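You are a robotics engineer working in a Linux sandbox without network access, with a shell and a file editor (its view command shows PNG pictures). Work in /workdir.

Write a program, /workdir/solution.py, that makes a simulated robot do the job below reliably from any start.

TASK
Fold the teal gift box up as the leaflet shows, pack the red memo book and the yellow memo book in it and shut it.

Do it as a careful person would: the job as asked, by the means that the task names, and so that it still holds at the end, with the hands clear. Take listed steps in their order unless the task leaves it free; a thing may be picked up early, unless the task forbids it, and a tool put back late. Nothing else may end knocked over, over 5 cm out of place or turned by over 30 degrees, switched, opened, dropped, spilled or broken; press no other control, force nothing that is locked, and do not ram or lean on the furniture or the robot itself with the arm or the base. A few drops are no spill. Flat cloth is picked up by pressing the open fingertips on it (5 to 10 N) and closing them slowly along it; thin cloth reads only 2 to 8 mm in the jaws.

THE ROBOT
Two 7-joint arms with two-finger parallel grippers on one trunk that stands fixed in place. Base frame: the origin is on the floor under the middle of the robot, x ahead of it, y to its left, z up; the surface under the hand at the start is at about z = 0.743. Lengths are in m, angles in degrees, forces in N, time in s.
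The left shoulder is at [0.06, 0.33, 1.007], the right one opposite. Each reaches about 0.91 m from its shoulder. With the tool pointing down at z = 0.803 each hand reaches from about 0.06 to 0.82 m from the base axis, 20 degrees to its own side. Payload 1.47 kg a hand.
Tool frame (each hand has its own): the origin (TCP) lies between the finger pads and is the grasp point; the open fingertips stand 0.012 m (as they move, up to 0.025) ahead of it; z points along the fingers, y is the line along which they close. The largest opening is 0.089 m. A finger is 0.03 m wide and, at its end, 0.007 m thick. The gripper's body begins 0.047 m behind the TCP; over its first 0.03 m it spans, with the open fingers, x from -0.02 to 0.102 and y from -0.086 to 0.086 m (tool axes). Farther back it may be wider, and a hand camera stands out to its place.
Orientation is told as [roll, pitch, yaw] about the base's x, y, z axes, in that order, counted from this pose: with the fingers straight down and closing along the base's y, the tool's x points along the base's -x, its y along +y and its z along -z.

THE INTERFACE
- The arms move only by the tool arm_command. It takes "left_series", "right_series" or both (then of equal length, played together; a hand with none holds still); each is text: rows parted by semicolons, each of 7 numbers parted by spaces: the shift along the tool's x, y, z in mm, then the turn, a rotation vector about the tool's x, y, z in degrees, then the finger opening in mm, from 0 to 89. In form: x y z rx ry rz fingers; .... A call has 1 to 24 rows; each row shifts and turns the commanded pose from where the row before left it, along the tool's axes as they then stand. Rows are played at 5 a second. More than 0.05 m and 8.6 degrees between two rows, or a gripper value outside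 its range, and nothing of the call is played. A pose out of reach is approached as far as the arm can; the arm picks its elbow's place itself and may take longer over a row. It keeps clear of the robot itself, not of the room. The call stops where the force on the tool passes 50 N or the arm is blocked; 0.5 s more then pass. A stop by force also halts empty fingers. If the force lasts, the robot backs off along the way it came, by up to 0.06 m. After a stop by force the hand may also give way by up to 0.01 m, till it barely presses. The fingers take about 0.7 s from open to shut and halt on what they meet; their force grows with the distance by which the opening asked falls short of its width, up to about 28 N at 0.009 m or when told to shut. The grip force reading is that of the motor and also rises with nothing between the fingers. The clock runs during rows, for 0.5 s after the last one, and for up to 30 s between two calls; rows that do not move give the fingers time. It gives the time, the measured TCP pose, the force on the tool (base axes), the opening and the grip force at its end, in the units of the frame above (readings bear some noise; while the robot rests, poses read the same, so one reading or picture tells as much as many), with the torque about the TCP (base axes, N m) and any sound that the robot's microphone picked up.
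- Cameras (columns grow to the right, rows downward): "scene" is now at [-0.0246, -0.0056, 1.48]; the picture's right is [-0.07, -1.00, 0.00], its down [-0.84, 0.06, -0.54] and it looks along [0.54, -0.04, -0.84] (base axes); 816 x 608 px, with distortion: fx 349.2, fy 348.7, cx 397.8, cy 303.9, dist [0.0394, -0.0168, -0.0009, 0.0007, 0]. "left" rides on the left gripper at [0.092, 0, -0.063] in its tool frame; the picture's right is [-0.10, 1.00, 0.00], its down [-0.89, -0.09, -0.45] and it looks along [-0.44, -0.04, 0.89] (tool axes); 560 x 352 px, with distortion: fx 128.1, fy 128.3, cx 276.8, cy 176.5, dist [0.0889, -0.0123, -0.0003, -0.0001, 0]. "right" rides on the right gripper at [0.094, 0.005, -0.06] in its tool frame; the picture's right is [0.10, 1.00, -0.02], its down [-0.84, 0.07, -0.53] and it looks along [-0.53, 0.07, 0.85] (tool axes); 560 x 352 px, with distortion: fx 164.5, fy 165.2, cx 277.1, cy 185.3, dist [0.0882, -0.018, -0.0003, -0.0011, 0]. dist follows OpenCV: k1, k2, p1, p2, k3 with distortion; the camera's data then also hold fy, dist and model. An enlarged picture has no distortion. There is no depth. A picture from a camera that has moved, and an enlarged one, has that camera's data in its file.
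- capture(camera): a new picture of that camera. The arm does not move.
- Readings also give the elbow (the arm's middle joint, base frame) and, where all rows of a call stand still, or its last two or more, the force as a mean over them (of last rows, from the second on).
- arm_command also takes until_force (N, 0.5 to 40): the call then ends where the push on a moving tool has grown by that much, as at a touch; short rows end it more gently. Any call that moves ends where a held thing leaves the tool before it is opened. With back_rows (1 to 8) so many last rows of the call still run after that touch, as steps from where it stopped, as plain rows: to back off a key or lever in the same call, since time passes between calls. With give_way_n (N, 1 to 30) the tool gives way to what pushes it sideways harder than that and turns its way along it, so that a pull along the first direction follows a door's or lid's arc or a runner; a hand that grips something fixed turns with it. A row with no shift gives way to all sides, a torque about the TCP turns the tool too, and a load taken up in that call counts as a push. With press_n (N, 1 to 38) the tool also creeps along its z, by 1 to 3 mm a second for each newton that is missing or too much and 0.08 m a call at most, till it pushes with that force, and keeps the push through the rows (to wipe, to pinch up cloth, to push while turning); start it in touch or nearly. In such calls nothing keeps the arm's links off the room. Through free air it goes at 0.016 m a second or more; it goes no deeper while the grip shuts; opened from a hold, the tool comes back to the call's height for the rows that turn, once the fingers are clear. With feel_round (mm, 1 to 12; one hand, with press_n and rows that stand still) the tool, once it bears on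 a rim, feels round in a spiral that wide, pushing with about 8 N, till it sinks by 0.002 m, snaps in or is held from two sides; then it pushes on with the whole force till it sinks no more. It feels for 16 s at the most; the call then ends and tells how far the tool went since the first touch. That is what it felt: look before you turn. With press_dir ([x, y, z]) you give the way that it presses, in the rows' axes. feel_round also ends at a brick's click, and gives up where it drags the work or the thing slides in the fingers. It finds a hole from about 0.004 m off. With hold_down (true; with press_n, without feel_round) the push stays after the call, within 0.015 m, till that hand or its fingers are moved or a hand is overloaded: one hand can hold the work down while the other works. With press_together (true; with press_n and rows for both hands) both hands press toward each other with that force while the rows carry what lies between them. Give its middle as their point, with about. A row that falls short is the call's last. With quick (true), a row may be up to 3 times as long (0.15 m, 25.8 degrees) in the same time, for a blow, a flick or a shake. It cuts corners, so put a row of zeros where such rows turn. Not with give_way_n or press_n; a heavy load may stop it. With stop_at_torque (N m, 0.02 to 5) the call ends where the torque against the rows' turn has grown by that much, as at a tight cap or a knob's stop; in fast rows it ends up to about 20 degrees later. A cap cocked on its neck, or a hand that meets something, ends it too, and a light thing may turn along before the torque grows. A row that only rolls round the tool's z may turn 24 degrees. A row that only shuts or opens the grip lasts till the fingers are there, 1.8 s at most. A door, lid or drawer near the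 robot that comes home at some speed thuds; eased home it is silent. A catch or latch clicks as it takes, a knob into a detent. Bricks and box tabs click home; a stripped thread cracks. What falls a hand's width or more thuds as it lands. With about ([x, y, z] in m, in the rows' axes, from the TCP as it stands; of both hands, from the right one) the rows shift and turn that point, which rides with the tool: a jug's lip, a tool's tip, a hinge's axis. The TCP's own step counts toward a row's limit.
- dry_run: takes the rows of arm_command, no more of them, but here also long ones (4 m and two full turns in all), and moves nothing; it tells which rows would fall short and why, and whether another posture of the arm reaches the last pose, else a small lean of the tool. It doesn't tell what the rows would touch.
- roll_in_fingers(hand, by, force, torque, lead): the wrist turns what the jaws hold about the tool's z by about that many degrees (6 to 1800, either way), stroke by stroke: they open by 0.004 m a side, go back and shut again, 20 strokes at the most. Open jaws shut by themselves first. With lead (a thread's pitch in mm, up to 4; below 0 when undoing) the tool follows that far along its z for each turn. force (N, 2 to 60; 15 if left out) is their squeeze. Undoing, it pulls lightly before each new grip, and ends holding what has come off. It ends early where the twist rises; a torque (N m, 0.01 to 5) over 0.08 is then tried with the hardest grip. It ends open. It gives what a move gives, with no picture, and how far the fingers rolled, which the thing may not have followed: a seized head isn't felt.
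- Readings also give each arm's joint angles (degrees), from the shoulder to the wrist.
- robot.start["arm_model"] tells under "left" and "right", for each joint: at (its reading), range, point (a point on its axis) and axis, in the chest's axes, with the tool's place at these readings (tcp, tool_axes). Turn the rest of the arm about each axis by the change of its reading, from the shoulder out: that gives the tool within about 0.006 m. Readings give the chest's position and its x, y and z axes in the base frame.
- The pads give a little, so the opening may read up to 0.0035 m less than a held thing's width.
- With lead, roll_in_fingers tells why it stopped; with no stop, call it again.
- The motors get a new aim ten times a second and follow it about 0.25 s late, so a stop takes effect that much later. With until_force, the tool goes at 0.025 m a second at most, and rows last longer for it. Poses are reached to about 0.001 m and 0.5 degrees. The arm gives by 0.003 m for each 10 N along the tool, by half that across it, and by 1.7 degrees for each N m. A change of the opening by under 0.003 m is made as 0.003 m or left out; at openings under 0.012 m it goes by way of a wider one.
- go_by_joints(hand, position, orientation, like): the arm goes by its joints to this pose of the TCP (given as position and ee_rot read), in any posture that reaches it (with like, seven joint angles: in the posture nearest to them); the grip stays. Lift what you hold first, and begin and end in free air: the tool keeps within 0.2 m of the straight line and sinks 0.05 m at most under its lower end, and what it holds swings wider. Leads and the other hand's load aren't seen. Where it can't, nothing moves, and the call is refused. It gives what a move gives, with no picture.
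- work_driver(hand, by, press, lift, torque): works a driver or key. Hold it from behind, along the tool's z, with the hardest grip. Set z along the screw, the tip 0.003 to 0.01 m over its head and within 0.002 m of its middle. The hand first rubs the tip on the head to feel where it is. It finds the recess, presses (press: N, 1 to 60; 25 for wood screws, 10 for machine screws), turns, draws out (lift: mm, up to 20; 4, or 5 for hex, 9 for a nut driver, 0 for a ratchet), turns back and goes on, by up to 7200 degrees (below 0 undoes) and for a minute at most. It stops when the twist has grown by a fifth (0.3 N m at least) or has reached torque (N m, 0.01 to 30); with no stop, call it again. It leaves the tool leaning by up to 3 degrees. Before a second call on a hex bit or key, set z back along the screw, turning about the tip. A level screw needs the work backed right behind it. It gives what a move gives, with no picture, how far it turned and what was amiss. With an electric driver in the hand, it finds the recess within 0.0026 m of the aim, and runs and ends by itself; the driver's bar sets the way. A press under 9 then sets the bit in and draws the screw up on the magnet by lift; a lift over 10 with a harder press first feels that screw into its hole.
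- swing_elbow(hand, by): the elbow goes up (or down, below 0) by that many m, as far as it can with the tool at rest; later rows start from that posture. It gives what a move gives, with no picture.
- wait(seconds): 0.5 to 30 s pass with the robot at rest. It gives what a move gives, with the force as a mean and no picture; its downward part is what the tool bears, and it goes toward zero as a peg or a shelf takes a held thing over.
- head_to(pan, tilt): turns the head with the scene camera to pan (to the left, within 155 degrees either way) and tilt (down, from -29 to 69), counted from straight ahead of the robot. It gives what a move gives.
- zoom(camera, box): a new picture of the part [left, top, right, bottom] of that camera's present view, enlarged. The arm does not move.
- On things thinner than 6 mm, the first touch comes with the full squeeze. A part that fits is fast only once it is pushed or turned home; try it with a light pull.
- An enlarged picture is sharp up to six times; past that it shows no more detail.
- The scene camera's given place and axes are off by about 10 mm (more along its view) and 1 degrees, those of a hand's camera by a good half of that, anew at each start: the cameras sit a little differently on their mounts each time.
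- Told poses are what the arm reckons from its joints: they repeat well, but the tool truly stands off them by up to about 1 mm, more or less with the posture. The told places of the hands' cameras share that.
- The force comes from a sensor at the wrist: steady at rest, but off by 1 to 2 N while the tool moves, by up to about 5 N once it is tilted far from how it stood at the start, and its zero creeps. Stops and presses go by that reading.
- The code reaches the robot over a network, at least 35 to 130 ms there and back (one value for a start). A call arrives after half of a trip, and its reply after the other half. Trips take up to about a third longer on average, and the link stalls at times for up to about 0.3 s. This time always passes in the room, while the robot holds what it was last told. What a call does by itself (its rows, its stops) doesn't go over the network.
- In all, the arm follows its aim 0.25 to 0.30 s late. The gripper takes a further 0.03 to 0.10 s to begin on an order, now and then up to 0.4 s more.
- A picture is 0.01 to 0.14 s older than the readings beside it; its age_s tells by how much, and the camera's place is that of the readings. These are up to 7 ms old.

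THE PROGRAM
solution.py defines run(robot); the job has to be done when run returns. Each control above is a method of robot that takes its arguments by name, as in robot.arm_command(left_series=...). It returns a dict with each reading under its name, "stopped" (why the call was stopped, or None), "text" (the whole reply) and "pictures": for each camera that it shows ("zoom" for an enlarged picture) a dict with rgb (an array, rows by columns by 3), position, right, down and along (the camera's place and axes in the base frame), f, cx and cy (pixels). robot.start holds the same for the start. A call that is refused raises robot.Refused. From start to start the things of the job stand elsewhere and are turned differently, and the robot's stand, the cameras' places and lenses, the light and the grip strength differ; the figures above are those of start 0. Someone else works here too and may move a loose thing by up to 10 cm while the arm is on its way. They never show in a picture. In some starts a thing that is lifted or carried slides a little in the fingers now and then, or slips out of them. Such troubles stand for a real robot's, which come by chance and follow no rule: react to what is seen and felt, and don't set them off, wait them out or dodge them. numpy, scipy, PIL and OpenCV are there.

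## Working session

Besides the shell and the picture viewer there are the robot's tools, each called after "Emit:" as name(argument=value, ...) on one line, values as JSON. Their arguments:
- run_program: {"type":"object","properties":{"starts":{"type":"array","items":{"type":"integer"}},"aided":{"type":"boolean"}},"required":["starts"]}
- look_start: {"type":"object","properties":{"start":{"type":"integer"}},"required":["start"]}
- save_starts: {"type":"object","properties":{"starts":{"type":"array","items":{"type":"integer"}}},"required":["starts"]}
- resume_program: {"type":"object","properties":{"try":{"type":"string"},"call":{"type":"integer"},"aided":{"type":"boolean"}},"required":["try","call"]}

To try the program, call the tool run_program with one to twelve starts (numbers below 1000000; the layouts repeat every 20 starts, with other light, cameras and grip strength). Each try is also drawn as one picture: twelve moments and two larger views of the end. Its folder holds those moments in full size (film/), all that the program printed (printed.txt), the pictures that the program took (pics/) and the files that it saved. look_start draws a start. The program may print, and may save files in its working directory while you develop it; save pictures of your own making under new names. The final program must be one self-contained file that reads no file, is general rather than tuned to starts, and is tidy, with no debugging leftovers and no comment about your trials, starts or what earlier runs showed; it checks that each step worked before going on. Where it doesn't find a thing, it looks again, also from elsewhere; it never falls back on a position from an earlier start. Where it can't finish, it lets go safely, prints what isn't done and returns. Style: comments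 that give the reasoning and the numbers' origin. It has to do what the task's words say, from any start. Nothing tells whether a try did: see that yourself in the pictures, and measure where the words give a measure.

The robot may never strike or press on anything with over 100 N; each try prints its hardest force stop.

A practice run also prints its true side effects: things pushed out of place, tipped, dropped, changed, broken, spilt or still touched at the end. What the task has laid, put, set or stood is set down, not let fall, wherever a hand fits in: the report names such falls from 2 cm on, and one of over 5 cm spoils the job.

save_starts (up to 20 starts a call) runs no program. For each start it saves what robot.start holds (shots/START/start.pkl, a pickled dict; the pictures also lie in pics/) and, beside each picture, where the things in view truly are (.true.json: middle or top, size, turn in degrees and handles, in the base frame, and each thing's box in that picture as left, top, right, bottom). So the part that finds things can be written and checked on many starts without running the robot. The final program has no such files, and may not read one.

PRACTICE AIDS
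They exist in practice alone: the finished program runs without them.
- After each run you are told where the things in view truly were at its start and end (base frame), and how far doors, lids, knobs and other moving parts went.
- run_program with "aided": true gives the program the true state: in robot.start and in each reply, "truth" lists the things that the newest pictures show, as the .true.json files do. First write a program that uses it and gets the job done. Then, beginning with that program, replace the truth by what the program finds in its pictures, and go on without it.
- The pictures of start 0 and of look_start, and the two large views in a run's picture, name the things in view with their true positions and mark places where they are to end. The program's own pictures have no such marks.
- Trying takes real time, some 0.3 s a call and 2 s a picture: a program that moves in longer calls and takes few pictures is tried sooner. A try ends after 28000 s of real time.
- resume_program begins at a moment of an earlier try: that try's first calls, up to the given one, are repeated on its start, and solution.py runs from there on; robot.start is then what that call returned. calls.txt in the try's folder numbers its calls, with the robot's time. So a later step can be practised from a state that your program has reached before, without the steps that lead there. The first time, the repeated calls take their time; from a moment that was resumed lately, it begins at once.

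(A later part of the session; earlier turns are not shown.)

```bash
cd /workdir && wc -l src/*.py && cat build.sh && cat src/a_geom.py src/b_box.py
```

```text
   76 src/a_geom.py
  103 src/b_box.py
  183 src/c_arms.py
  234 src/d_eyes.py
   94 src/d_look.py
  665 src/e_job.py
  148 src/lib0.py
   81 src/z_dev.py
 1584 total
#!/bin/bash
cd /workdir; cat src/a_geom.py src/b_box.py src/c_arms.py src/d_eyes.py src/d_look.py src/e_job.py > solution.py
if [ "$1" = dev ]; then shift; cat src/z_dev.py "$@" >> solution.py; fi; python3 -m py_compile solution.py
"""Fold the teal gift box (a roll-end mailer), pack two memo books and shut it.

Lengths are in mm, angles in degrees, forces in N; a pose is a 4 x 4 matrix.
"""
import re
from contextlib import suppress

import cv2
import numpy as np
from scipy.spatial.transform import Rotation

X, Y, Z = np.eye(3)
LEFT, RIGHT = 1, -1
SIDE = {LEFT: 'left', RIGHT: 'right'}
inv = np.linalg.inv


class Trouble(Exception):
    """Something did not go as planned; the text says what."""


# ---------------------------------------------------------------- geometry

def unit(vector):
    vector = np.asarray(vector, float)
    return vector / (np.linalg.norm(vector, axis=-1, keepdims=True) + 1e-12)


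def cos_sin(angle):
    return np.cos(np.radians(angle)), np.sin(np.radians(angle))


def pose(rotation=np.eye(3), position=(0, 0, 0)):
    matrix = np.eye(4)
    matrix[:3, :3], matrix[:3, 3] = rotation, position
    return matrix


def shift(x=0.0, y=0.0, z=0.0):
    return pose(position=(x, y, z))


def turn(vector, about=(0, 0, 0)):
    """The turn by a rotation vector about a point."""
    rotation = cv2.Rodrigues(np.radians(np.asarray(vector, float)))[0]
    return pose(rotation, about - rotation @ about)


def level(x, y, z, heading):
    """The frame of a thing that lies level."""
    return shift(x, y, z) @ turn(heading * Z)


def heading_of(frame):
    return np.degrees(np.arctan2(frame[1, 0], frame[0, 0]))


def rotation_vector(frame):
    return Rotation.from_matrix(frame[:3, :3]).as_rotvec(degrees=True)


def apply(frame, points):
    return np.asarray(points, float) @ frame[:3, :3].T + frame[:3, 3]


def apart(first, second):
    """The distance and the angle between two poses."""
    between = inv(first) @ second
    return np.linalg.norm(between[:3, 3]), np.linalg.norm(rotation_vector(between))


def sweep(start, end, step=5):
    """Even steps from start to end, both included."""
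    return np.linspace(start, end, int(np.ceil(abs(end - start) / step)) + 1)


# ---------------------------------------------------------------- the blank
# Box frame: the origin is on the table under the middle of the box's floor,
# u (x) points to the lid, v (y) to the left.  The cut was measured in an
# enlarged, rectified picture of the flat blank.

CARD = 1.8            # thickness
HALF_U = 53.6         # creases of the front and back wall
HALF_V = 80.7         # creases of the outer side walls
WALL = 56.7           # height of the front and back wall
EAR_V = 78.3          # creases of the ears
RIDGE_V = 138.0       # the narrow strip on top of a side wall begins
INNER_V = 142.8       # ... and ends, where the inner wall begins
FLAP_V = 198.0        # free edge of the inner wall
LID = 104.7           # depth of the lid
WING_V = 72.5         # creases of the lid's wings
RIM_U = HALF_U + WALL
TUCK_U = RIM_U + LID


def cut_blank():
    """Each panel's parent and corners, anticlockwise, beginning with its crease."""
    def whole(*half):
        corners = [(u, -v) for u, v in half] + list(half[::-1])
        return corners[-1:] + corners[:-1]

    def mirrored(corners, u, v):
        corners = np.array(corners) * (u, v)
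        return corners if u * v > 0 else np.roll(corners[::-1], 2, axis=0)

    def strip(half, near, far):
        return [(-half, near), (half, near), (half, far), (-half, far)]

    wall = [(HALF_U, EAR_V), (RIM_U, EAR_V)]
    notch = [(RIM_U, 11), (RIM_U - 6.5, 9), (RIM_U - 10.5, 3.5)]
    tuck = [(TUCK_U, 68.3), (244.5, 68.3), (255.5, 65.4), (263.6, 57.3), (266.5, 46.3)]
    ear = [(55.5, EAR_V), (108.5, EAR_V), (107, 103), (93, 127), (59.5, 127), (55.5, 123)]
    wing = [(113.4, WING_V), (210.3, WING_V), (193.3, 121.3), (156.6, 121.3), (138, 109.4),
            (124.4, 96.6), (117.4, 86.4)]
    inner = [(-51, INNER_V), (51, INNER_V), (48.5, FLAP_V), (-48.5, FLAP_V)]
    panels = {'floor': (None, strip(HALF_U, -HALF_V, HALF_V)),
              'front': ('floor', mirrored(whole(*wall, *notch), -1, 1)),
              'back': ('floor', whole(*wall)),
              'lid': ('back', whole((RIM_U, WING_V), (TUCK_U, WING_V))),
              'tuck': ('lid', whole(*tuck))}
    for side, name in SIDE.items():
        for part, parent, end, corners in (
                ('front ear', 'front', -1, ear), ('back ear', 'back', 1, ear),
                ('wing', 'lid', 1, wing),
                ('outer', 'floor', 1, strip(54.3, HALF_V, RIDGE_V)),
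                ('ridge', name + ' outer', 1, strip(51, RIDGE_V, INNER_V)),
                ('inner', name + ' ridge', 1, inner)):
            panels[f'{name} {part}'] = (parent, mirrored(corners, end, side))
    return {name: (parent, np.array(corners, float)) for name, (parent, corners) in panels.items()}


PANELS = cut_blank()


def panel_frames(state):
    """For each panel, the pose that takes its middle plane from the flat blank to its place.

    A state holds the box's x, y, z and heading, and each crease's angle under
    its panel's name: 0 is flat, 90 is folded as in the finished box.
    """
    frames = {'floor': level(state['x'], state['y'], state['z'] + CARD / 2, state['heading'])}
    for name, (parent, corners) in PANELS.items():
        if parent:
            start, end = np.c_[corners[:2], [0, 0]]
            frames[name] = frames[parent] @ turn(unit(end - start) * state[name], start)
    return frames


def draw_chart():
    """The flat blank at two pixels a mm, each panel filled with its index."""
    chart = np.full((1200, 1200), -1, np.int16)
    for index, (_, corners) in enumerate(PANELS.values()):
        cv2.fillPoly(chart, [np.rint(corners * 2 + 600).astype(np.int32)], index)
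    return chart


CHART = draw_chart()


def panel_at(points):
    cells = np.clip(np.rint(points * 2 + 600), 0, 1199).astype(int)
    return CHART[cells[..., 1], cells[..., 0]]


def sample_edges():
    """Points every 5 mm round each panel: its index, the point and the outward normal."""
    samples = []
    for index, (_, corners) in enumerate(PANELS.values()):
        for start, along in zip(corners, np.roll(corners, -1, axis=0) - corners):
            count = round(np.linalg.norm(along) / 5)
            samples += [(index, start + along * (n + 0.5) / count, unit([along[1], -along[0]]))
                        for n in range(count)]
    return map(np.array, zip(*samples))


EDGE_PANEL, EDGE_POINT, EDGE_NORMAL = sample_edges()
EDGE_IS_CUT = panel_at(EDGE_POINT + EDGE_NORMAL) < 0
```

```bash
cd /workdir && cat src/c_arms.py
```

```text
# ---------------------------------------------------------------- the arms

DOWN = pose(np.diag([-1.0, 1.0, -1.0]))    # the tool at roll, pitch, yaw 0
HALF_FINGER = 15.0                         # half a finger's width
WRIST = 270.0
POSTURE = [0, -25, -23, 129, -10, 74, -138]


def tip_ahead(opening):
    """How far the fingertips stand ahead of the TCP.

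    They swing on 55 mm links: 12 mm when wide open, 24 mm when shut.
    """
    return np.sqrt(55 ** 2 - (opening / 2 - 9) ** 2) - 30


def attitude(lean_x, lean_y, camera):
    """The tool pointing down with its camera toward a heading, then leant over."""
    return turn([lean_x, lean_y, 0]) @ turn((camera + 180) * Z) @ DOWN


class Hand:
    """One arm.  A waypoint is a pair: the TCP's pose and the finger opening."""

    def __init__(self, rig, side):
        self.rig, self.side, self.name = rig, side, SIDE[side]
        self.aim, self.opening = self.pose(), min(89.0, self.width())

    def pose(self):
        reading = self.rig.reading
        rotation = Rotation.from_euler('xyz', reading[self.name + '_ee_rot'], degrees=True)
        return pose(rotation.as_matrix(), np.array(reading[self.name + '_position']) * 1000) @ DOWN

    def width(self):
        return self.rig.reading[self.name + '_gripper_width'] * 1000

    def force(self):
        return np.array(self.rig.reading[self.name + '_wrist_force'])

    def tip(self, edge=0):
        return apply(self.pose(), [edge * HALF_FINGER, 0, tip_ahead(self.width())])

    def from_shoulder(self, point):
        return point - np.array([60, self.side * 330, 1007])

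    def reaches(self, tool):
        return np.linalg.norm(self.from_shoulder(apply(tool, -WRIST * Z))) < 700

    def elbow_swing(self):
        """How far the elbow stands off the upright plane through shoulder and wrist."""
        across = unit(np.cross(Z, self.from_shoulder(apply(self.pose(), -WRIST * Z))))
        return abs(across @ self.from_shoulder(np.array(self.rig.reading[self.name + '_elbow']) * 1000))

    def at(self, frame, point, camera=0, lean=0, toward=90, opening=0, edge=0):
        """The waypoint that puts the fingertips at a point of a level frame.

        It is written for the left hand and mirrored for the right one, so y and
        a heading of 90 mean "to this hand's own side".  camera is the heading of
        the hand's camera side and toward that of its lean; edge 1 or -1 takes
        the tip's edge on or opposite the camera side instead of its middle.
        """
        cos, sin = cos_sin(self.side * toward)
        tool = attitude(-sin * lean, cos * lean, self.side * camera)
        back = shift(-edge * HALF_FINGER, 0, -tip_ahead(opening))
        return frame @ shift(point[0], self.side * point[1], point[2]) @ tool @ back, opening

    def moved(self, by, opening=None):
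        return shift(*by) @ self.aim, self.opening if opening is None else opening

    def angles(self, tool):
        """The inverse of attitude, with the camera's heading within the wrist's range."""
        axis = np.cross(-Z, tool[:3, 2])
        lean = unit(axis) * np.degrees(np.arctan2(np.linalg.norm(axis), -tool[2, 2]))
        camera = (self.side * heading_of(turn(-lean) @ tool) + 230) % 360 - 230
        return np.array([lean[0], lean[1], self.side * camera])

    def rows(self, way, step):
        """The way cut into rows of at most step mm and 8 degrees."""
        rows, (start, opened) = [], (self.aim, self.opening)
        for end, opening in way:
            first = np.r_[start[:3, 3], self.angles(start), opened]
            change = np.r_[end[:3, 3], self.angles(end), opening] - first
            count = max(np.linalg.norm(change[:3]) / step, apart(start, end)[1] / 7.6,
                        np.linalg.norm(change[3:6]) / 8, 1)
            for part in np.linspace(0, 1, int(count + 0.999) + 1)[1:]:
                row = first + part * change
                rows.append((shift(*row[:3]) @ attitude(*row[3:6]), row[6]))
            start, opened = end, opening
        return rows

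    def series(self, rows):
        """Rows as text.  The robot rounds to 0.1, so each row makes up for the one before."""
        lines = []
        for target, self.opening in rows:
            change = inv(self.aim) @ target
            move, spin = change[:3, 3], rotation_vector(change)
            limit = max(1, np.linalg.norm(move) / 49, np.linalg.norm(spin) / 8.5)
            move, spin = (move / limit).round(1), (spin / limit).round(1)
            lines.append(' '.join(f'{number:.1f}' for number in (*move, *spin, self.opening)))
            self.aim = self.aim @ shift(*move) @ turn(spin)
        return '; '.join(lines)

    def go(self, *way, **options):
        return self.rig.move({self: way}, **options)

    def unwind(self, tool):
        orientation = Rotation.from_matrix((tool @ DOWN)[:3, :3]).as_euler('xyz', degrees=True)
        self.rig.call('go_by_joints', hand=self.name, position=(tool[:3, 3] / 1000).tolist(),
                      orientation=orientation.tolist(), like=POSTURE)
        self.aim = self.pose()

    def grip(self, *openings):
        self.go(*[(self.aim, opening) for opening in openings])

    def touch_down(self, depth, force=2):
        """Sink slowly; True if something stopped the hand."""
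        return self.go(self.moved(-depth * Z), step=1.5, until_force=force)

    def press_down(self, force):
        """Press and keep pressing while the other hand works."""
        down = (self.aim[:3, :3].T @ -Z).tolist()
        self.go(*[self.moved((0, 0, 0))] * 4, press_n=force, hold_down=True, press_dir=down)
        self.aim = self.pose()

    def lift(self, height):
        """Rise from a press, after which the robot's aim is not the one last told."""
        self.aim = self.pose()
        self.go(self.moved(height * Z), step=10)
        self.aim = self.pose()


class Rig:
    """The robot: its two hands, its latest readings and the clicks it has heard."""

    def __init__(self, robot):
        self.robot, self.reading, self.clicks = robot, robot.start, 0
        self.hands = {side: Hand(self, side) for side in SIDE}

    def call(self, control, **arguments):
        try:
            reply = getattr(self.robot, control)(**arguments)
        except self.robot.Refused as refusal:
            for hand in self.hands.values():
                hand.aim = hand.pose()
            raise Trouble(f'{control} was refused: {refusal}') from refusal
        if 'left_position' in reply:
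            self.reading = reply
        for heard in re.findall(r'heard:(.*)', reply['text']):
            self.clicks += heard.count('click')
        return reply

    def wait(self, seconds):
        self.call('wait', seconds=seconds)

    def move(self, ways, step=30, **options):
        """Play the hands' ways together; True if until_force ended the move."""
        plans = {hand: hand.rows(way, step) for hand, way in ways.items()}
        length = max(map(len, plans.values()))
        for rows in plans.values():
            rows += rows[-1:] * (length - len(rows))
        done = alarms = 0
        while done < length:
            series = {hand.name + '_series': hand.series(rows[done:done + 24])
                      for hand, rows in plans.items()}
            reply = self.call('arm_command', **series, **options)
            why = reply['stopped'] or ('out of reach' if 'out of reach' in reply['text'] else '')
            if not why:
                done += 24
                continue
            for hand in plans:
                hand.aim = hand.pose()
            if 'as much as was asked' in why:
                return True
            # The alarm for a lost load also sounds when a hand merely stops
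            # pressing, so go on; whoever carries something checks the grip.
            alarms += 1
            if 'held thing' not in why or alarms > 3:
                raise Trouble(f'the arm stopped: {why}')
            row = re.search(r'row (\d+)', why)
            done = min(length - 1, done + (int(row.group(1)) - 1 if row else 23))
        return False
```

```bash
cd /workdir && cat src/d_eyes.py src/d_look.py
```

```text
# ---------------------------------------------------------------- seeing

def mount(camera):
    """The state's keys for the six errors of a camera's told pose."""
    return [(camera, axis) for axis in range(6)]


class View:
    """An enlarged, and thus undistorted, picture."""

    def __init__(self, camera, picture):
        self.camera = camera
        self.rgb = cv2.GaussianBlur(picture['rgb'].astype(np.float32), (0, 0), 0.7)
        axes = np.stack([picture[axis] for axis in ('right', 'down', 'along')], axis=1)
        self.told = pose(axes, np.array(picture['position']) * 1000)
        self.focal, self.centre = picture['f'], np.array([picture['cx'], picture['cy']])
        red, green, blue = cv2.split(self.rgb)
        self.teal = (green + blue) / 2 - 1.3 * red - 2
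        self.hidden = np.zeros(self.teal.shape, np.float32)

    def pose(self, state):
        error = [state[key] for key in mount(self.camera)]
        return self.told @ shift(*error[:3]) @ turn(error[3:])

    def project(self, state, points):
        seen = apply(inv(self.pose(state)), points)
        return seen[..., :2] / np.maximum(seen[..., 2:], 1) * self.focal + self.centre

    def rays(self, state, pixels):
        seen = np.c_[(pixels - self.centre) / self.focal, np.ones(len(pixels))]
        return unit(seen) @ self.pose(state)[:3, :3].T

    def from_above(self, state, image, frame, half, cell):
        """The image as it lies on a frame's plane; rows run along its x, columns along its y."""
        steps = np.arange(-half, half + cell / 2, cell)
        grid = np.stack(np.meshgrid(steps, steps, [0], indexing='ij'), axis=-1)[:, :, 0]
        return sample(image, self.project(state, apply(frame, grid)))


def sample(image, pixels, outside=0):
    return cv2.remap(image, pixels.astype(np.float32), None, cv2.INTER_LINEAR, borderValue=outside)


def edge_points(state, faces):
    """The edge samples in the base frame, each on the given face (1 or -1) of its panel."""
    frames = np.array(list(panel_frames(state).values()))[EDGE_PANEL]
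    flat = np.c_[EDGE_POINT, faces * CARD / 2]
    return np.einsum('nij,nj->ni', frames[:, :3, :3], flat) + frames[:, :3, 3]


class Outline:
    """Where a state says that teal should end in a view, and how far off it really does."""

    def __init__(self, state, view, reach):
        frames = np.array(list(panel_frames(state).values()))
        eye = view.pose(state)[:3, 3]
        eyes = np.einsum('kji,kj->ki', frames[:, :3, :3], eye - frames[:, :3, 3])
        self.view, self.faces = view, np.sign(eyes[EDGE_PANEL, 2])
        points = edge_points(state, self.faces)
        distance = np.linalg.norm(points - eye, axis=1)
        self.pixels = view.project(state, points)
        self.scale = view.focal / max(np.median((points - eye) @ view.told[:3, 2]), 50)    # pixels a mm
        along = np.einsum('nij,nj->ni', frames[EDGE_PANEL, :3, :2], EDGE_NORMAL[:, ::-1] * (-1, 1))
        along = unit(view.project(state, points + along) - self.pixels)
        self.normals = along[:, ::-1] * (-1, 1) * self.faces[:, None]

        def depth(pixels):
            """How far off another panel than the sample's own shows at these pixels."""
            rays = view.rays(state, pixels) @ frames[:, :3, :3]
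            far = -eyes[:, None, 2] / (rays[..., 2] + 1e-12)
            hit = panel_at(eyes[:, None, :2] + far[..., None] * rays[..., :2])
            own = np.arange(len(frames))[:, None]
            return np.where((hit == own) & (own != EDGE_PANEL), far, np.inf).min(axis=0)

        # In front of another panel an edge shows only by its brown cut face.
        toward = (eyes[EDGE_PANEL, :2] - EDGE_POINT) / distance[:, None]
        brown = EDGE_IS_CUT & ((toward * EDGE_NORMAL).sum(axis=1) * CARD * self.scale > 1.5)
        free = np.isinf(depth(self.pixels + 2.5 * self.scale * self.normals))
        covered = (depth(self.pixels) < distance - 3) | (sample(view.hidden, self.pixels[None], 1)[0] > 0)
        buried = np.array([name.endswith('ear') and state[name.split()[0] + ' inner'] > 45 for name in PANELS])
        self.shown = (free | brown) & ~covered & ~buried[EDGE_PANEL]

        offsets = np.arange(-int(reach * self.scale + 1), int(reach * self.scale + 1) + 1)
        teal = sample(view.teal, self.pixels[:, None] + offsets[:, None] * self.normals[:, None], 1)
        inside, outside = teal[:, :-1], teal[:, 1:]
        ends = np.where((inside > 0) & (outside <= 0), offsets[:-1] + inside / (inside - outside + 1e-9), np.inf)
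        self.off = ends[np.arange(len(ends)), np.abs(ends).argmin(axis=1)] / self.scale
        self.found = self.shown & np.isfinite(self.off)
        self.hits = np.sum(1 - np.abs(self.off[self.found]) / reach)
        self.match = self.found.sum() / max(self.shown.sum(), 1)

    def moved(self, state):
        """By how many mm the outline of another state lies outside this one."""
        pixels = self.view.project(state, edge_points(state, self.faces))
        return ((pixels - self.pixels) * self.normals).sum(axis=1)[self.found] / self.scale


def fit(state, views, spread, reaches, kind=Outline):
    """Gauss-Newton on the outline; spread gives the free entries and how far off they may be."""
    prior, state, sigma = state, dict(state), np.array(list(spread.values()), float)
    for reach in reaches:
        outlines = [kind(state, view, reach) for view in views]
        off = np.concatenate([outline.off[outline.found] for outline in outlines])
        slopes = np.array([np.concatenate([outline.moved({**state, key: state[key] + 0.01})
                                           for outline in outlines]) * 100 for key in spread])
        back, change = np.array([prior[key] - state[key] for key in spread]), 0 * sigma
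        for _ in range(4):
            weighted = slopes / ((reach / 4) ** 2 + (off - change @ slopes) ** 2) / 4
            change = np.linalg.solve(weighted @ slopes.T + np.diag(sigma ** -2), weighted @ off + back / sigma ** 2)
        for key, amount in zip(spread, change):
            state[key] += amount
    return state


def track(state, view, creases):
    """The state that fits a view best, with the box's place and these creases free."""
    def refined(start, reaches):
        spread = {name: 8 if abs(start[name]) > 5 else 1 for name in creases}
        return fit(start, [view], {'x': 8, 'y': 8, 'heading': 4, **spread}, reaches)

    state = refined(state, (20, 14, 10, 7, 5, 3))
    for name in [name for name in creases if state[name] > 5 or name == 'lid']:
        now = Outline(state, view, 5)
        gains = {}
        for angle in sweep(0, 130, 4):
            other = Outline({**state, name: angle}, view, 5)
            gains[angle] = other.hits - now.hits - max(0, other.shown.sum() - now.shown.sum()) / 2
        if max(gains.values()) > 3:
            state = refined({**state, name: max(gains, key=gains.get)}, (7, 5, 3))
    return refined(state, (3, 2))


def search(state, view, turns):
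    """The box's rough place: its shape, as the table shows it, is slid over the teal in a wide view."""
    cell, half = 4, 720
    table = shift(state['x'], state['y'], state['z'])
    seen = view.from_above(state, (view.teal > 0).astype(np.float32), table, half, cell)
    found = []
    for angle in turns:
        guess = {**state, 'heading': state['heading'] + angle}
        shape = np.zeros_like(view.teal)
        for name, frame in panel_frames(guess).items():
            corners = apply(frame, PANELS[name][1] @ np.eye(2, 3))
            cv2.fillPoly(shape, [np.rint(view.project(state, corners)).astype(np.int32)], 1)
        shape = view.from_above(state, shape, table, 320, cell)
        shape = 3 * shape - 2 * cv2.dilate(shape, np.ones((13, 13)))    # with no teal round it
        _, merit, _, (column, row) = cv2.minMaxLoc(cv2.filter2D(seen, -1, shape, borderType=cv2.BORDER_CONSTANT))
        guess.update(x=state['x'] + row * cell - half, y=state['y'] + column * cell - half)
        found.append((merit, guess))
    return max(found, key=lambda entry: entry[0])[1]


def find_table_edge(state, view):
    """A frame on the table's front edge: the line where bright wood gives way to the dark floor."""
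    light = np.log(view.rgb[..., 0] + 20)
    along = np.outer(state['y'] + sweep(-400, 400, 10), Y)
    found = []
    for heading in sweep(-15, 15, 1):
        for x in state['x'] - sweep(50, 320, 3):
            edge = level(x, 0, state['z'], heading)
            on, off = sample(light, view.project(state, apply(edge, [along + 5 * X, along - 20 * X])))
            near = sample(light, view.project(state, apply(edge, [along - 5 * X])))[0]
            found.append((np.minimum(on - off, 0.7).mean() + np.minimum(on - near, 0.2).mean(), edge))
    return max(found, key=lambda entry: entry[0])[1]


SPIRAL = 8      # a book's spiral stands out from its cover by this much


def cover_colour(view, colour):
    red, green, blue = cv2.split(view.rgb)
    return red - np.maximum(green, blue) if colour == 'red' else np.minimum(red, green) - blue


def cover_frame(book):
    return level(book['x'], book['y'], book['z'], book['heading']) @ turn(book['pitch'] * Y)


class Cover:
    """Like Outline, for the four edges of a book's cover: where its colour falls off most steeply."""

    ALONG = np.linspace(-0.4, 0.4, 12)
    OUTWARD = np.repeat([X, Y, -X, -Y], len(ALONG), axis=0)
    RIM = OUTWARD / 2 + np.cross(Z, OUTWARD) * np.tile(ALONG, 4)[:, None]

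    def __init__(self, book, view, reach):
        self.view, self.pixels = view, self.edges(book, view)
        along = self.edges(book, view, np.cross(Z, self.OUTWARD)) - self.pixels
        self.scale = np.linalg.norm(along, axis=1).mean()
        self.normals = unit(along)[:, ::-1] * (-1, 1)
        offsets = sweep(-reach - 1, reach + 1, 0.25)
        colour = sample(cover_colour(view, book['colour']),
                        self.pixels[:, None] + self.scale * offsets[:, None] * self.normals[:, None])
        fall = colour[:, :-8] - colour[:, 8:]
        self.off = offsets[4:-4][fall.argmax(axis=1)]
        self.found = fall.max(axis=1) > max(6, 0.1 * np.median(colour[:, 0]))
        self.match = np.mean(self.found & (np.abs(self.off) < 1.5))

    def edges(self, book, view, step=0):
        rim = self.RIM * (book['length'], book['width'], 0)
        return view.project(book, apply(cover_frame(book), rim + step))

    def moved(self, book):
        return ((self.edges(book, self.view) - self.pixels) * self.normals).sum(axis=1)[self.found] / self.scale


def spot_book(state, view, colour, around):
    """The best place for a cover: a frame of its colour with less of it both inside and outside."""
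    cell, half = 3, 450
    plane = shift(around[0], around[1], state['z'] + 25)
    seen = view.from_above(state, cover_colour(view, colour), plane, half, cell)
    grid = np.stack(np.meshgrid(*[sweep(-66, 66, cell)] * 2, [0], indexing='ij'), axis=-1)[:, :, 0]
    found = []
    for heading in sweep(0, 170, 10):
        size = np.abs(apply(turn(-heading * Z), grid)[..., :2] / (42, 27)).max(axis=-1)
        zones = (size < 0.5, (size > 0.7) & (size < 0.95), (size > 1.1) & (size < 1.3))
        inside, frame, outside = (cv2.filter2D(seen, -1, zone / zone.sum()) for zone in zones)
        merits = np.maximum(frame - inside, 0) * np.maximum(frame - outside, 0)
        _, merit, _, (column, row) = cv2.minMaxLoc(merits)
        found.append((merit, heading, *apply(plane, (row * cell - half, column * cell - half, 0))))
    _, heading, x, y, z = max(found)
    return {**state, 'colour': colour, 'x': x, 'y': y, 'z': z, 'heading': heading, 'pitch': 0,
            'length': 84, 'width': 55}


def spiral_end(book, view):
    """1 or -1: the end of the cover along which the rings make the picture flicker."""
    def flicker(end):
        rings = [[(end * (book['length'] / 2 + out), across, 0) for across in sweep(-22, 22, 1)]
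                 for out in (-2, 0, 2, 4)]
        return np.abs(np.diff(sample(view.rgb, view.project(book, apply(cover_frame(book), rings))), axis=1)).mean()
    return max((1, -1), key=flicker)


class Eyes:
    """What is known of the box, the table and the books, kept up by looking."""

    def __init__(self, rig):
        self.rig = rig
        self.state = {'x': 450.0, 'y': 0.0, 'z': 743.0, 'heading': 0.0}
        self.creases = [name for name in PANELS if name != 'floor']
        self.state.update({name: 0.0 for name in self.creases})
        self.whole = {camera: View(camera, picture) for camera, picture in rig.reading['pictures'].items()}
        self.table_edge, self.books = None, {}

    def box(self):
        return level(*[self.state[key] for key in ('x', 'y', 'z', 'heading')])

    def expect(self, box=None, **angles):
        if box is not None:
            self.state.update(x=box[0, 3], y=box[1, 3], heading=heading_of(box))
        self.state.update(angles)

    def view(self, camera, points=None):
        """A picture, of the scene camera cut down to some points, with the hands marked as hiding."""
        whole = self.whole[camera]
        low, high = np.zeros(2), np.array(whole.teal.shape[::-1])
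        if points is not None:
            pixels = whole.project(self.state, points)
            low, high = np.clip([pixels.min(axis=0) - 20, pixels.max(axis=0) + 20], low, high)
        reply = self.rig.call('zoom', camera=camera, box=[int(number) for number in (*low, *high)])
        view = View(camera, reply['pictures']['zoom'])
        for hand in self.rig.hands.values() if camera == 'scene' else ():
            half = hand.width() / 2
            balls = [(0, side * (half + y), z, radius) for side in (1, -1)
                     for y, z, radius in ((3, 12, 20), (8, -12, 22), (18, -38, 26))]
            balls += [(0, 0, z, 54) for z in sweep(-80, -280, 25)]
            balls += [(92, 0, -63, 25), (70, 0, -85, 16), (-70, 0, -110, 36)]
            for *centre, radius in balls:
                centre = apply(hand.pose(), centre)
                size = radius * view.focal / apply(inv(view.told), centre)[2]
                cv2.circle(view.hidden, view.project(self.state, centre).astype(int).tolist(), int(size), 1, -1)
        return view

    def box_view(self):
        return self.view('scene', edge_points({**self.state, 'lid': 0}, 0 * EDGE_PANEL))

    def find_blank(self):
        self.state.update({key: 0.0 for camera in self.whole for key in mount(camera)})
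        for pan in (None, 0, 30, -30):
            if pan is not None:
                self.rig.call('head_to', pan=pan, tilt=55)
                self.whole['scene'] = View('scene', self.rig.call('capture', camera='scene')['pictures']['scene'])
            view = self.view('scene')
            state = search(self.state, view, sweep(-180, 175))
            state = fit(state, [view], {'x': 20, 'y': 20, 'z': 10, 'heading': 5}, (12, 8, 5, 4))
            if Outline(state, view, 4).match > 0.6:
                self.state = state
                return view
        raise Trouble('the flat box was not found')

    def calibrate(self, views, z_spread):
        spread = {'x': 30, 'y': 30, 'z': z_spread, 'heading': 3}
        for camera in self.whole:
            spread.update(zip(mount(camera), np.array([10, 10, 15, 1, 1, 1]) * (1 if camera == 'scene' else 0.6)))
        state = fit(self.state, views, spread, (60, 45, 30, 20, 12, 8, 5, 3, 2, 2))
        if min(Outline(state, view, 2).match for view in views) < 0.65:
            raise Trouble('the cameras disagree about the box')
        self.state = state

    def look(self):
        for _ in range(2):
            view = self.box_view()
            state = track(self.state, view, self.creases)
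            if Outline(state, view, 2).match < 0.8:
                self.state = search(self.state, self.view('scene'), sweep(-60, 60))
                view = self.box_view()
                state = max(state, track(self.state, view, self.creases), key=lambda s: Outline(s, view, 2).hits)
            if Outline(state, view, 2).match > 0.6:
                self.state = state
                return
        raise Trouble('the box cannot be made out')

    def see_book(self, colour, view):
        book = spot_book(self.state, view, colour, (520, -100))
        book = fit(book, [view], {'x': 5, 'y': 5, 'heading': 8, 'length': 5, 'width': 4}, (7, 5, 3), Cover)
        if Cover(book, view, 4).match < 0.45:
            return None
        self.books[colour] = book
        return book

    def table_view(self):
        return self.view('scene', [(x, y, self.state['z']) for x in (300, 780) for y in (-400, 250)])

    def room(self, frame, points):
        return min([np.linalg.norm(apply(frame, points)[:, :2] - (book['x'], book['y']), axis=1).min()
                    for book in self.books.values()], default=1000)
```

```bash
cd /workdir && sed -n 1,340p src/e_job.py
```

```text
# ---------------------------------------------------------------- the job

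INWARD = -90      # camera heading: toward the other hand
LOW = 52          # the lean at which a hand pushes from the side
DWELL = 8         # seconds
TRIALS = 4
BOOKS = ('red', 'yellow')


class Job:
    def __init__(self, robot):
        self.rig = Rig(robot)
        self.hands = self.rig.hands
        self.eyes = Eyes(self.rig)
        self.holding = None       # (kind, side) of the present hold
        self.place = None
        self.packed, self.pile = [], CARD
        self.book = self.taken_from = None
        self.trial = 0

    @property
    def box(self):
        return self.eyes.box()

    def angle(self, name):
        return self.eyes.state[name]

    # ---- resting and holding

    def home(self, hand):
        return hand.at(self.place, (-10, 260, 140), 0, 45)

    def go_home(self, hand, *way):
        hand.go(*way, self.home(hand))
        if hand.elbow_swing() > 150 or abs(self.rig.reading[hand.name + '_joint angles'][0]) > 100:
            hand.unwind(self.aside(hand)[0])
            hand.go(self.home(hand))

    def back_out(self):
        if self.place is None:
            return
        holder = self.holding[1] if self.holding else LEFT
        for hand in self.hands[-holder], self.hands[holder]:
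            if self.holding and hand.side == holder:
                self.let_go()
            elif apart(hand.pose(), self.home(hand)[0])[0] > 30:
                hand.aim = hand.pose()
                if hand.side == RIGHT and self.has_book():
                    self.set_book_back()
                if hand.width() > 0.6:
                    hand.grip(*[min(hand.width() + 16, 89)] * 3)
                with suppress(Trouble):
                    hand.go((hand.aim @ shift(z=-110), hand.opening), step=10)
                try:
                    self.go_home(hand)
                except Trouble:
                    hand.unwind(self.aside(hand)[0])
                    self.go_home(hand)

    def let_go(self):
        if not self.holding:
            return
        (kind, side), self.holding = self.holding, None
        hand = self.hands[side]
        if kind in ('wall', 'lid'):
            hand.grip(14, 20, 20)
            hand.go((hand.aim @ shift(z=-110), 20))
        else:
            hand.lift(25)
            away = self.home(hand)[0][:3, 3] - hand.aim[:3, 3]
            outward = self.box[:3, 1] * (self.box[:3, 1] @ away)
            hand.go(hand.moved(outward + 40 * Z))
        self.go_home(hand)

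    def hold(self, kind, side):
        if self.holding == (kind, side):
            return
        if self.holding:
            self.let_go()
            self.check_unmoved()
        hand, box = self.hands[side], self.box
        if kind in ('wall', 'lid'):
            grip = self.wall_grip(hand, box, self.angle('front')) if kind == 'wall' else self.lid_grip(hand)
            hand.go((grip @ shift(z=-120), 36), (grip, 36))
            self.holding = kind, side
            self.pinch(hand)
        else:
            if kind == 'rim':
                way = [hand.at(box, (-62, v, z), 0, LOW) for v, z in ((160, 100), (45, 80), (45, 68))]
                force = 20
            else:
                u, v, lean, opening, force = {'floor': (5, 66, 55, 0, 36), 'flap': (0, 175, 40, 80, 36),
                                              'flat lid': (200, 55, 45, 0, 34)}[kind]
                way = [hand.at(box, (u, out, z), INWARD, lean, opening=opening, edge=-1)
                       for out, z in ((230, 110), (v, 50), (v, 8))]
            hand.go(*way)
            self.holding = kind, side
            hand.touch_down(15)
            hand.press_down(force)
        self.check_unmoved()

    def check_unmoved(self):
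        before = self.box
        self.eyes.look()
        self.check(apart(before, self.box)[0] < 15, 'the box has moved')

    def pinch(self, hand):
        hand.grip(*sweep(hand.opening, 13, 8), 0, 0, 0)
        if not 0.6 < hand.width() < 5:
            raise Trouble('the fingers missed the card')

    def wall_grip(self, hand, box, angle):
        wall = box @ turn((angle - 90) * Y, (-HALF_U, 0, 0))
        return hand.at(wall, (-HALF_U, 38, 39) if self.packed else (-HALF_U, 35, 33), INWARD, 35)[0]

    def lid_frame(self):
        """Upright on the lid's crease."""
        return panel_frames(self.eyes.state)['lid'] @ shift(RIM_U) @ turn(90 * Y)

    def lid_grip(self, hand):
        return hand.at(self.lid_frame(), (0, 60, 66), INWARD, 48)[0]

    # ---- getting ready

    def aside(self, hand, opening=0):
        return hand.at(shift(z=self.box[2, 3]), (380, 500, 260), -120, opening=opening)

    def survey(self):
        hands = self.hands.values()
        for hand in hands:
            hand.unwind(self.aside(hand)[0])
        wide, table = self.eyes.find_blank(), self.eyes.table_view()
        views = [self.eyes.box_view()]
        for camera in (-150, -75, 0):
            self.rig.move({hand: [hand.at(shift(*self.box[:3, 3]), (10, 170, 170), camera)] for hand in hands})
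            views += [self.eyes.view(hand.name) for hand in hands]
        self.eyes.calibrate(views, 20)
        self.rig.move({hand: [hand.at(self.box, (-30, 165, 20))] for hand in hands})
        if not all([hand.touch_down(40) for hand in hands]):
            raise Trouble('the table was not felt')
        self.eyes.state['z'] = np.mean([hand.tip()[2] for hand in hands]) - CARD
        self.rig.move({hand: [hand.moved(60 * Z), hand.at(shift(*self.box[:3, 3]), (20, 240, 140), 0, 45)]
                       for hand in hands})
        self.eyes.calibrate(views + [self.eyes.box_view()], 0.01)
        self.eyes.table_edge = find_table_edge(self.eyes.state, wide)
        for colour in BOOKS:
            if not self.eyes.see_book(colour, table):
                self.find_book(colour)
        self.place = self.work_place()

    def work_place(self):
        edge = self.eyes.table_edge
        depth = np.clip(420 - edge[0, 3], 135, 185)
        on_table = [(-110, -130, 0), (-55, -203, 0), (0, -243, 0), (55, -203, 0), (130, -125, 0),
                    (200, -125, 0), (266, -70, 0)]
        low = [(u, -238, 0) for u in sweep(-120, 120, 20)]
        for left in sweep(120, 400, 5):
            place = edge @ shift(depth, left)
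            if self.eyes.room(place, on_table) > 100 and self.eyes.room(place, low) > 60:
                return place
        raise Trouble('there is no room to fold the box')

    def in_place(self, distance=30, angle=8):
        return np.all(np.less(apart(self.box, self.place), (distance, angle)))

    def pull_free(self):
        outline = np.c_[EDGE_POINT, 0 * EDGE_PANEL]
        nearest = min(outline, key=lambda point: self.eyes.room(self.box, [point]))
        if self.angle('back') > 10 or self.eyes.room(self.box, [nearest]) > 75:
            return
        hand, holder = self.hands[LEFT], self.hands[RIGHT]
        book = max(self.eyes.books.values(), key=lambda book: apart(cover_frame(book), self.box @ shift(*nearest))[0])
        u = np.clip(nearest[0], 0, 200)
        self.rig.move({hand: [hand.at(self.box, (u, 45, z)) for z in (60, CARD + 4)],
                       holder: [holder.at(shift(*cover_frame(book)[:3, 3]), (0, 0, z)) for z in (60, 15)]})
        holder.touch_down(30)
        holder.press_down(6)
        hand.go(*[hand.at(self.box, (u, v, CARD - 11)) for v in (45, 125)], step=6)
        self.go_home(hand, hand.moved(70 * Z))
        holder.lift(40)
        self.go_home(holder)
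        self.eyes.expect(self.box @ shift(y=70))
        self.eyes.look()
        self.check(self.eyes.room(self.box, outline) > 75, 'the blank does not come out from under the board')

    def lay_out(self):
        if not self.in_place(10, 3):
            self.drag()
        self.check(self.in_place(12, 4), 'the blank did not follow the fingers')

    def put_back(self):
        if self.place is None or self.in_place():
            return
        if max(self.angle('left outer'), self.angle('right outer')) < 10:
            self.drag()
        elif self.angle('lid') < 15:
            self.slide(LEFT)

    def slide(self, side):
        self.hold('wall', side)
        hand = self.hands[side]
        hand.go((self.wall_grip(hand, self.place, 88) @ shift(z=2), 0), step=8)
        self.eyes.expect(self.place, front=88)
        self.eyes.look()

    def drag(self):
        self.let_go()
        self.pull_free()
        start, place, ways = self.box, self.place, {}
        self.rig.move({hand: [hand.at(start, (-30, 165, z)) for z in (60, CARD + 4)] for hand in self.hands.values()})
        shifted, turned = pose(start[:3, :3], place[:3, 3]), pose(place[:3, :3], start[:3, 3])
        middle = shifted if place[1, 3] > start[1, 3] else turned
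        for hand in self.hands.values():
            grip = inv(start) @ shift(z=-9) @ hand.aim
            ways[hand] = []
            for a, b in ((start, start), (start, middle), (middle, place)):
                distance, angle = apart(a, b)
                for t in np.linspace(0, 1, int(max(distance / 6, angle / 2)) + 2)[1:]:
                    ways[hand].append((level(*(a + t * (b - a))[:3, 3], heading_of(a) + t * heading_of(inv(a) @ b)) @ grip, 0))
        self.rig.move(ways)
        self.rig.move({hand: [hand.moved(60 * Z)] for hand in self.hands.values()})
        self.eyes.expect(place)
        for hand in self.hands.values():
            self.go_home(hand)
        self.eyes.look()

    # ---- walls

    def pry(self, hand, at, length, bite):
        """at(r, z, lean): the finger's edge r from the crease."""
        hand.go(at(length + 7, 50, 2), at(length + 7, 6, 2))
        if not hand.touch_down(10):
            raise Trouble('there is no table beside the card')
        floor = hand.tip(1)[2] - self.box[2, 3] - 0.9

        def under(angle):
            cos, sin = cos_sin(angle)
            radius = length - np.interp(angle, [0, 15, 30, 50, 80], [bite, bite - 0.5, 3.7, 4.7, 12])
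            return at(radius * cos + sin, floor + radius * sin,
                      np.interp(angle, [2, 16, 60, 90], [2, -15, -15, 0]))

        beside = at(length + 5, floor, 2)
        hand.go(beside, under(0), at(length - bite, 9, 2), at(length + 5, 9, 2), beside, under(0), step=2.5)
        hand.go(*map(under, sweep(0, 24, 2)), step=4)
        return under

    def raise_front(self):
        self.hold('floor', RIGHT)
        hand, box = self.hands[LEFT], self.box

        def at(radius, z, lean):
            return hand.at(box, (-HALF_U - radius, -25, z), 0, lean, 0, edge=1)

        hand.go(hand.at(box, (-130, 80, 110)))
        under = self.pry(hand, at, WALL, 6)
        hand.go(*map(under, sweep(24, 72)), step=6)
        self.go_home(hand, at(WALL + 10, 40, 2), at(WALL + 10, 80, 2))
        self.check_crease('front', 33, 20)

    def crease_back(self):
        if self.angle('back') > 55:
            return
        self.hold('floor', RIGHT)
        hand, holder, box = self.hands[LEFT], self.hands[RIGHT], self.box

        def astride(u, z, opening):
            return hand.at(box, (u, 30, z), INWARD, opening=opening)

        def swung(angle, slack=0):
            cos, sin = cos_sin(angle)
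            radius = 2 * HALF_U - slack * np.interp(angle, [0, 8, 30, 90], [0, 3, 2, 0])
            tool = hand.at(box, (HALF_U - radius * cos, 30, radius * sin + 20), INWARD)[0]
            return tool, 0

        hand.go(astride(-80, 90, 70), astride(-80, 20, 70))
        hand.go(*[astride(-47 - opening / 2, 20, opening) for opening in sweep(70, 13)])
        self.pinch(hand)
        self.let_go()
        depth = (inv(self.eyes.table_edge) @ box)[0, 3]
        self.place = box @ shift(-np.clip(box[0, 3] - 430, 0, depth - 70))
        nearer = [box @ shift(-back) @ turn(-min(back / 4, 12) * Z) for back in sweep(0, depth + 25, 10)]
        box = next((place for place in nearer if holder.reaches(holder.at(place, (205, 45, 50), INWARD, 45)[0])),
                   nearer[-1])
        hand.go(swung(0), step=8)
        self.eyes.expect(box, front=90)
        self.hold('flat lid', RIGHT)
        hand.go(*[swung(angle, 1) for angle in sweep(0, 147, 4)])
        self.rig.wait(DWELL)
        hand.go(*map(swung, sweep(147, 88)))
        self.let_go()
        box = self.place
        hand.go(*map(swung, sweep(88, 0, 4)), step=10)
        self.eyes.expect(box, back=70)
        self.hold('flap', RIGHT)
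        self.go_home(hand, astride(-HALF_U, 20, 20), astride(-HALF_U, 20, 20), astride(-75, 25, 50),
                     astride(-75, 80, 50), hand.at(box, (-75, 200, 120), INWARD, 20))
        self.eyes.expect(front=42)
        self.check_crease('back', 70, 55)

    def crease_front(self):
        self.hold('flap', RIGHT)
        hand, box = self.hands[LEFT], self.box

        def pushing(angle):
            cos, sin = cos_sin(angle)
            off = HALF_FINGER * abs(sin) + 3 * abs(cos)
            return hand.at(box, (-HALF_U - 42 * cos - off * sin, 40, 42 * sin - off * cos), 0, LOW, 100)

        before = [hand.at(box, point, 0, LOW) for point in ((-125, 160, 100), (-125, 55, 80), (-125, 55, 30))]
        hand.go(*before, pushing(45))
        hand.go(*map(pushing, sweep(45, 148)), step=6)
        self.rig.wait(DWELL)
        self.go_home(hand, *map(pushing, sweep(140, 65, 10)), before[0])
        self.check_crease('front', 84, 72)

    def fold_ear(self, side, end):
        self.hold('flap', -side)
        hand, box = self.hands[side], self.box

        def pushing(angle):
            cos, sin = cos_sin(angle)
            swing = np.interp(angle, [60, 150], [0, 20 if end > 0 else 0])
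            u = end * (55 - 33 * sin + 16 * np.clip(3 * cos, -1, 1))
            return hand.at(box, (u, EAR_V + 33 * cos + 3, 13), swing, LOW, 90 + swing)

        def outside(u, z):
            return hand.at(box, (u, 150, z), 0, LOW)

        hand.go(hand.at(box, (end * 85, 190, 60), 0, LOW), outside(end * 85, 40), pushing(-15))
        hand.go(*map(pushing, sweep(-15, 145, 8)), step=7)
        self.rig.wait(4)
        self.go_home(hand, *map(pushing, sweep(140, 60, 20)), outside(0, 25))
        self.check_crease(f'{SIDE[side]} {"back" if end > 0 else "front"} ear', 80, 62)

    # ---- side walls

    def raise_side(self, side):
        self.hold(*(('flap', LEFT) if side == RIGHT else ('wall', RIGHT)))
        hand, box = self.hands[side], self.box
```

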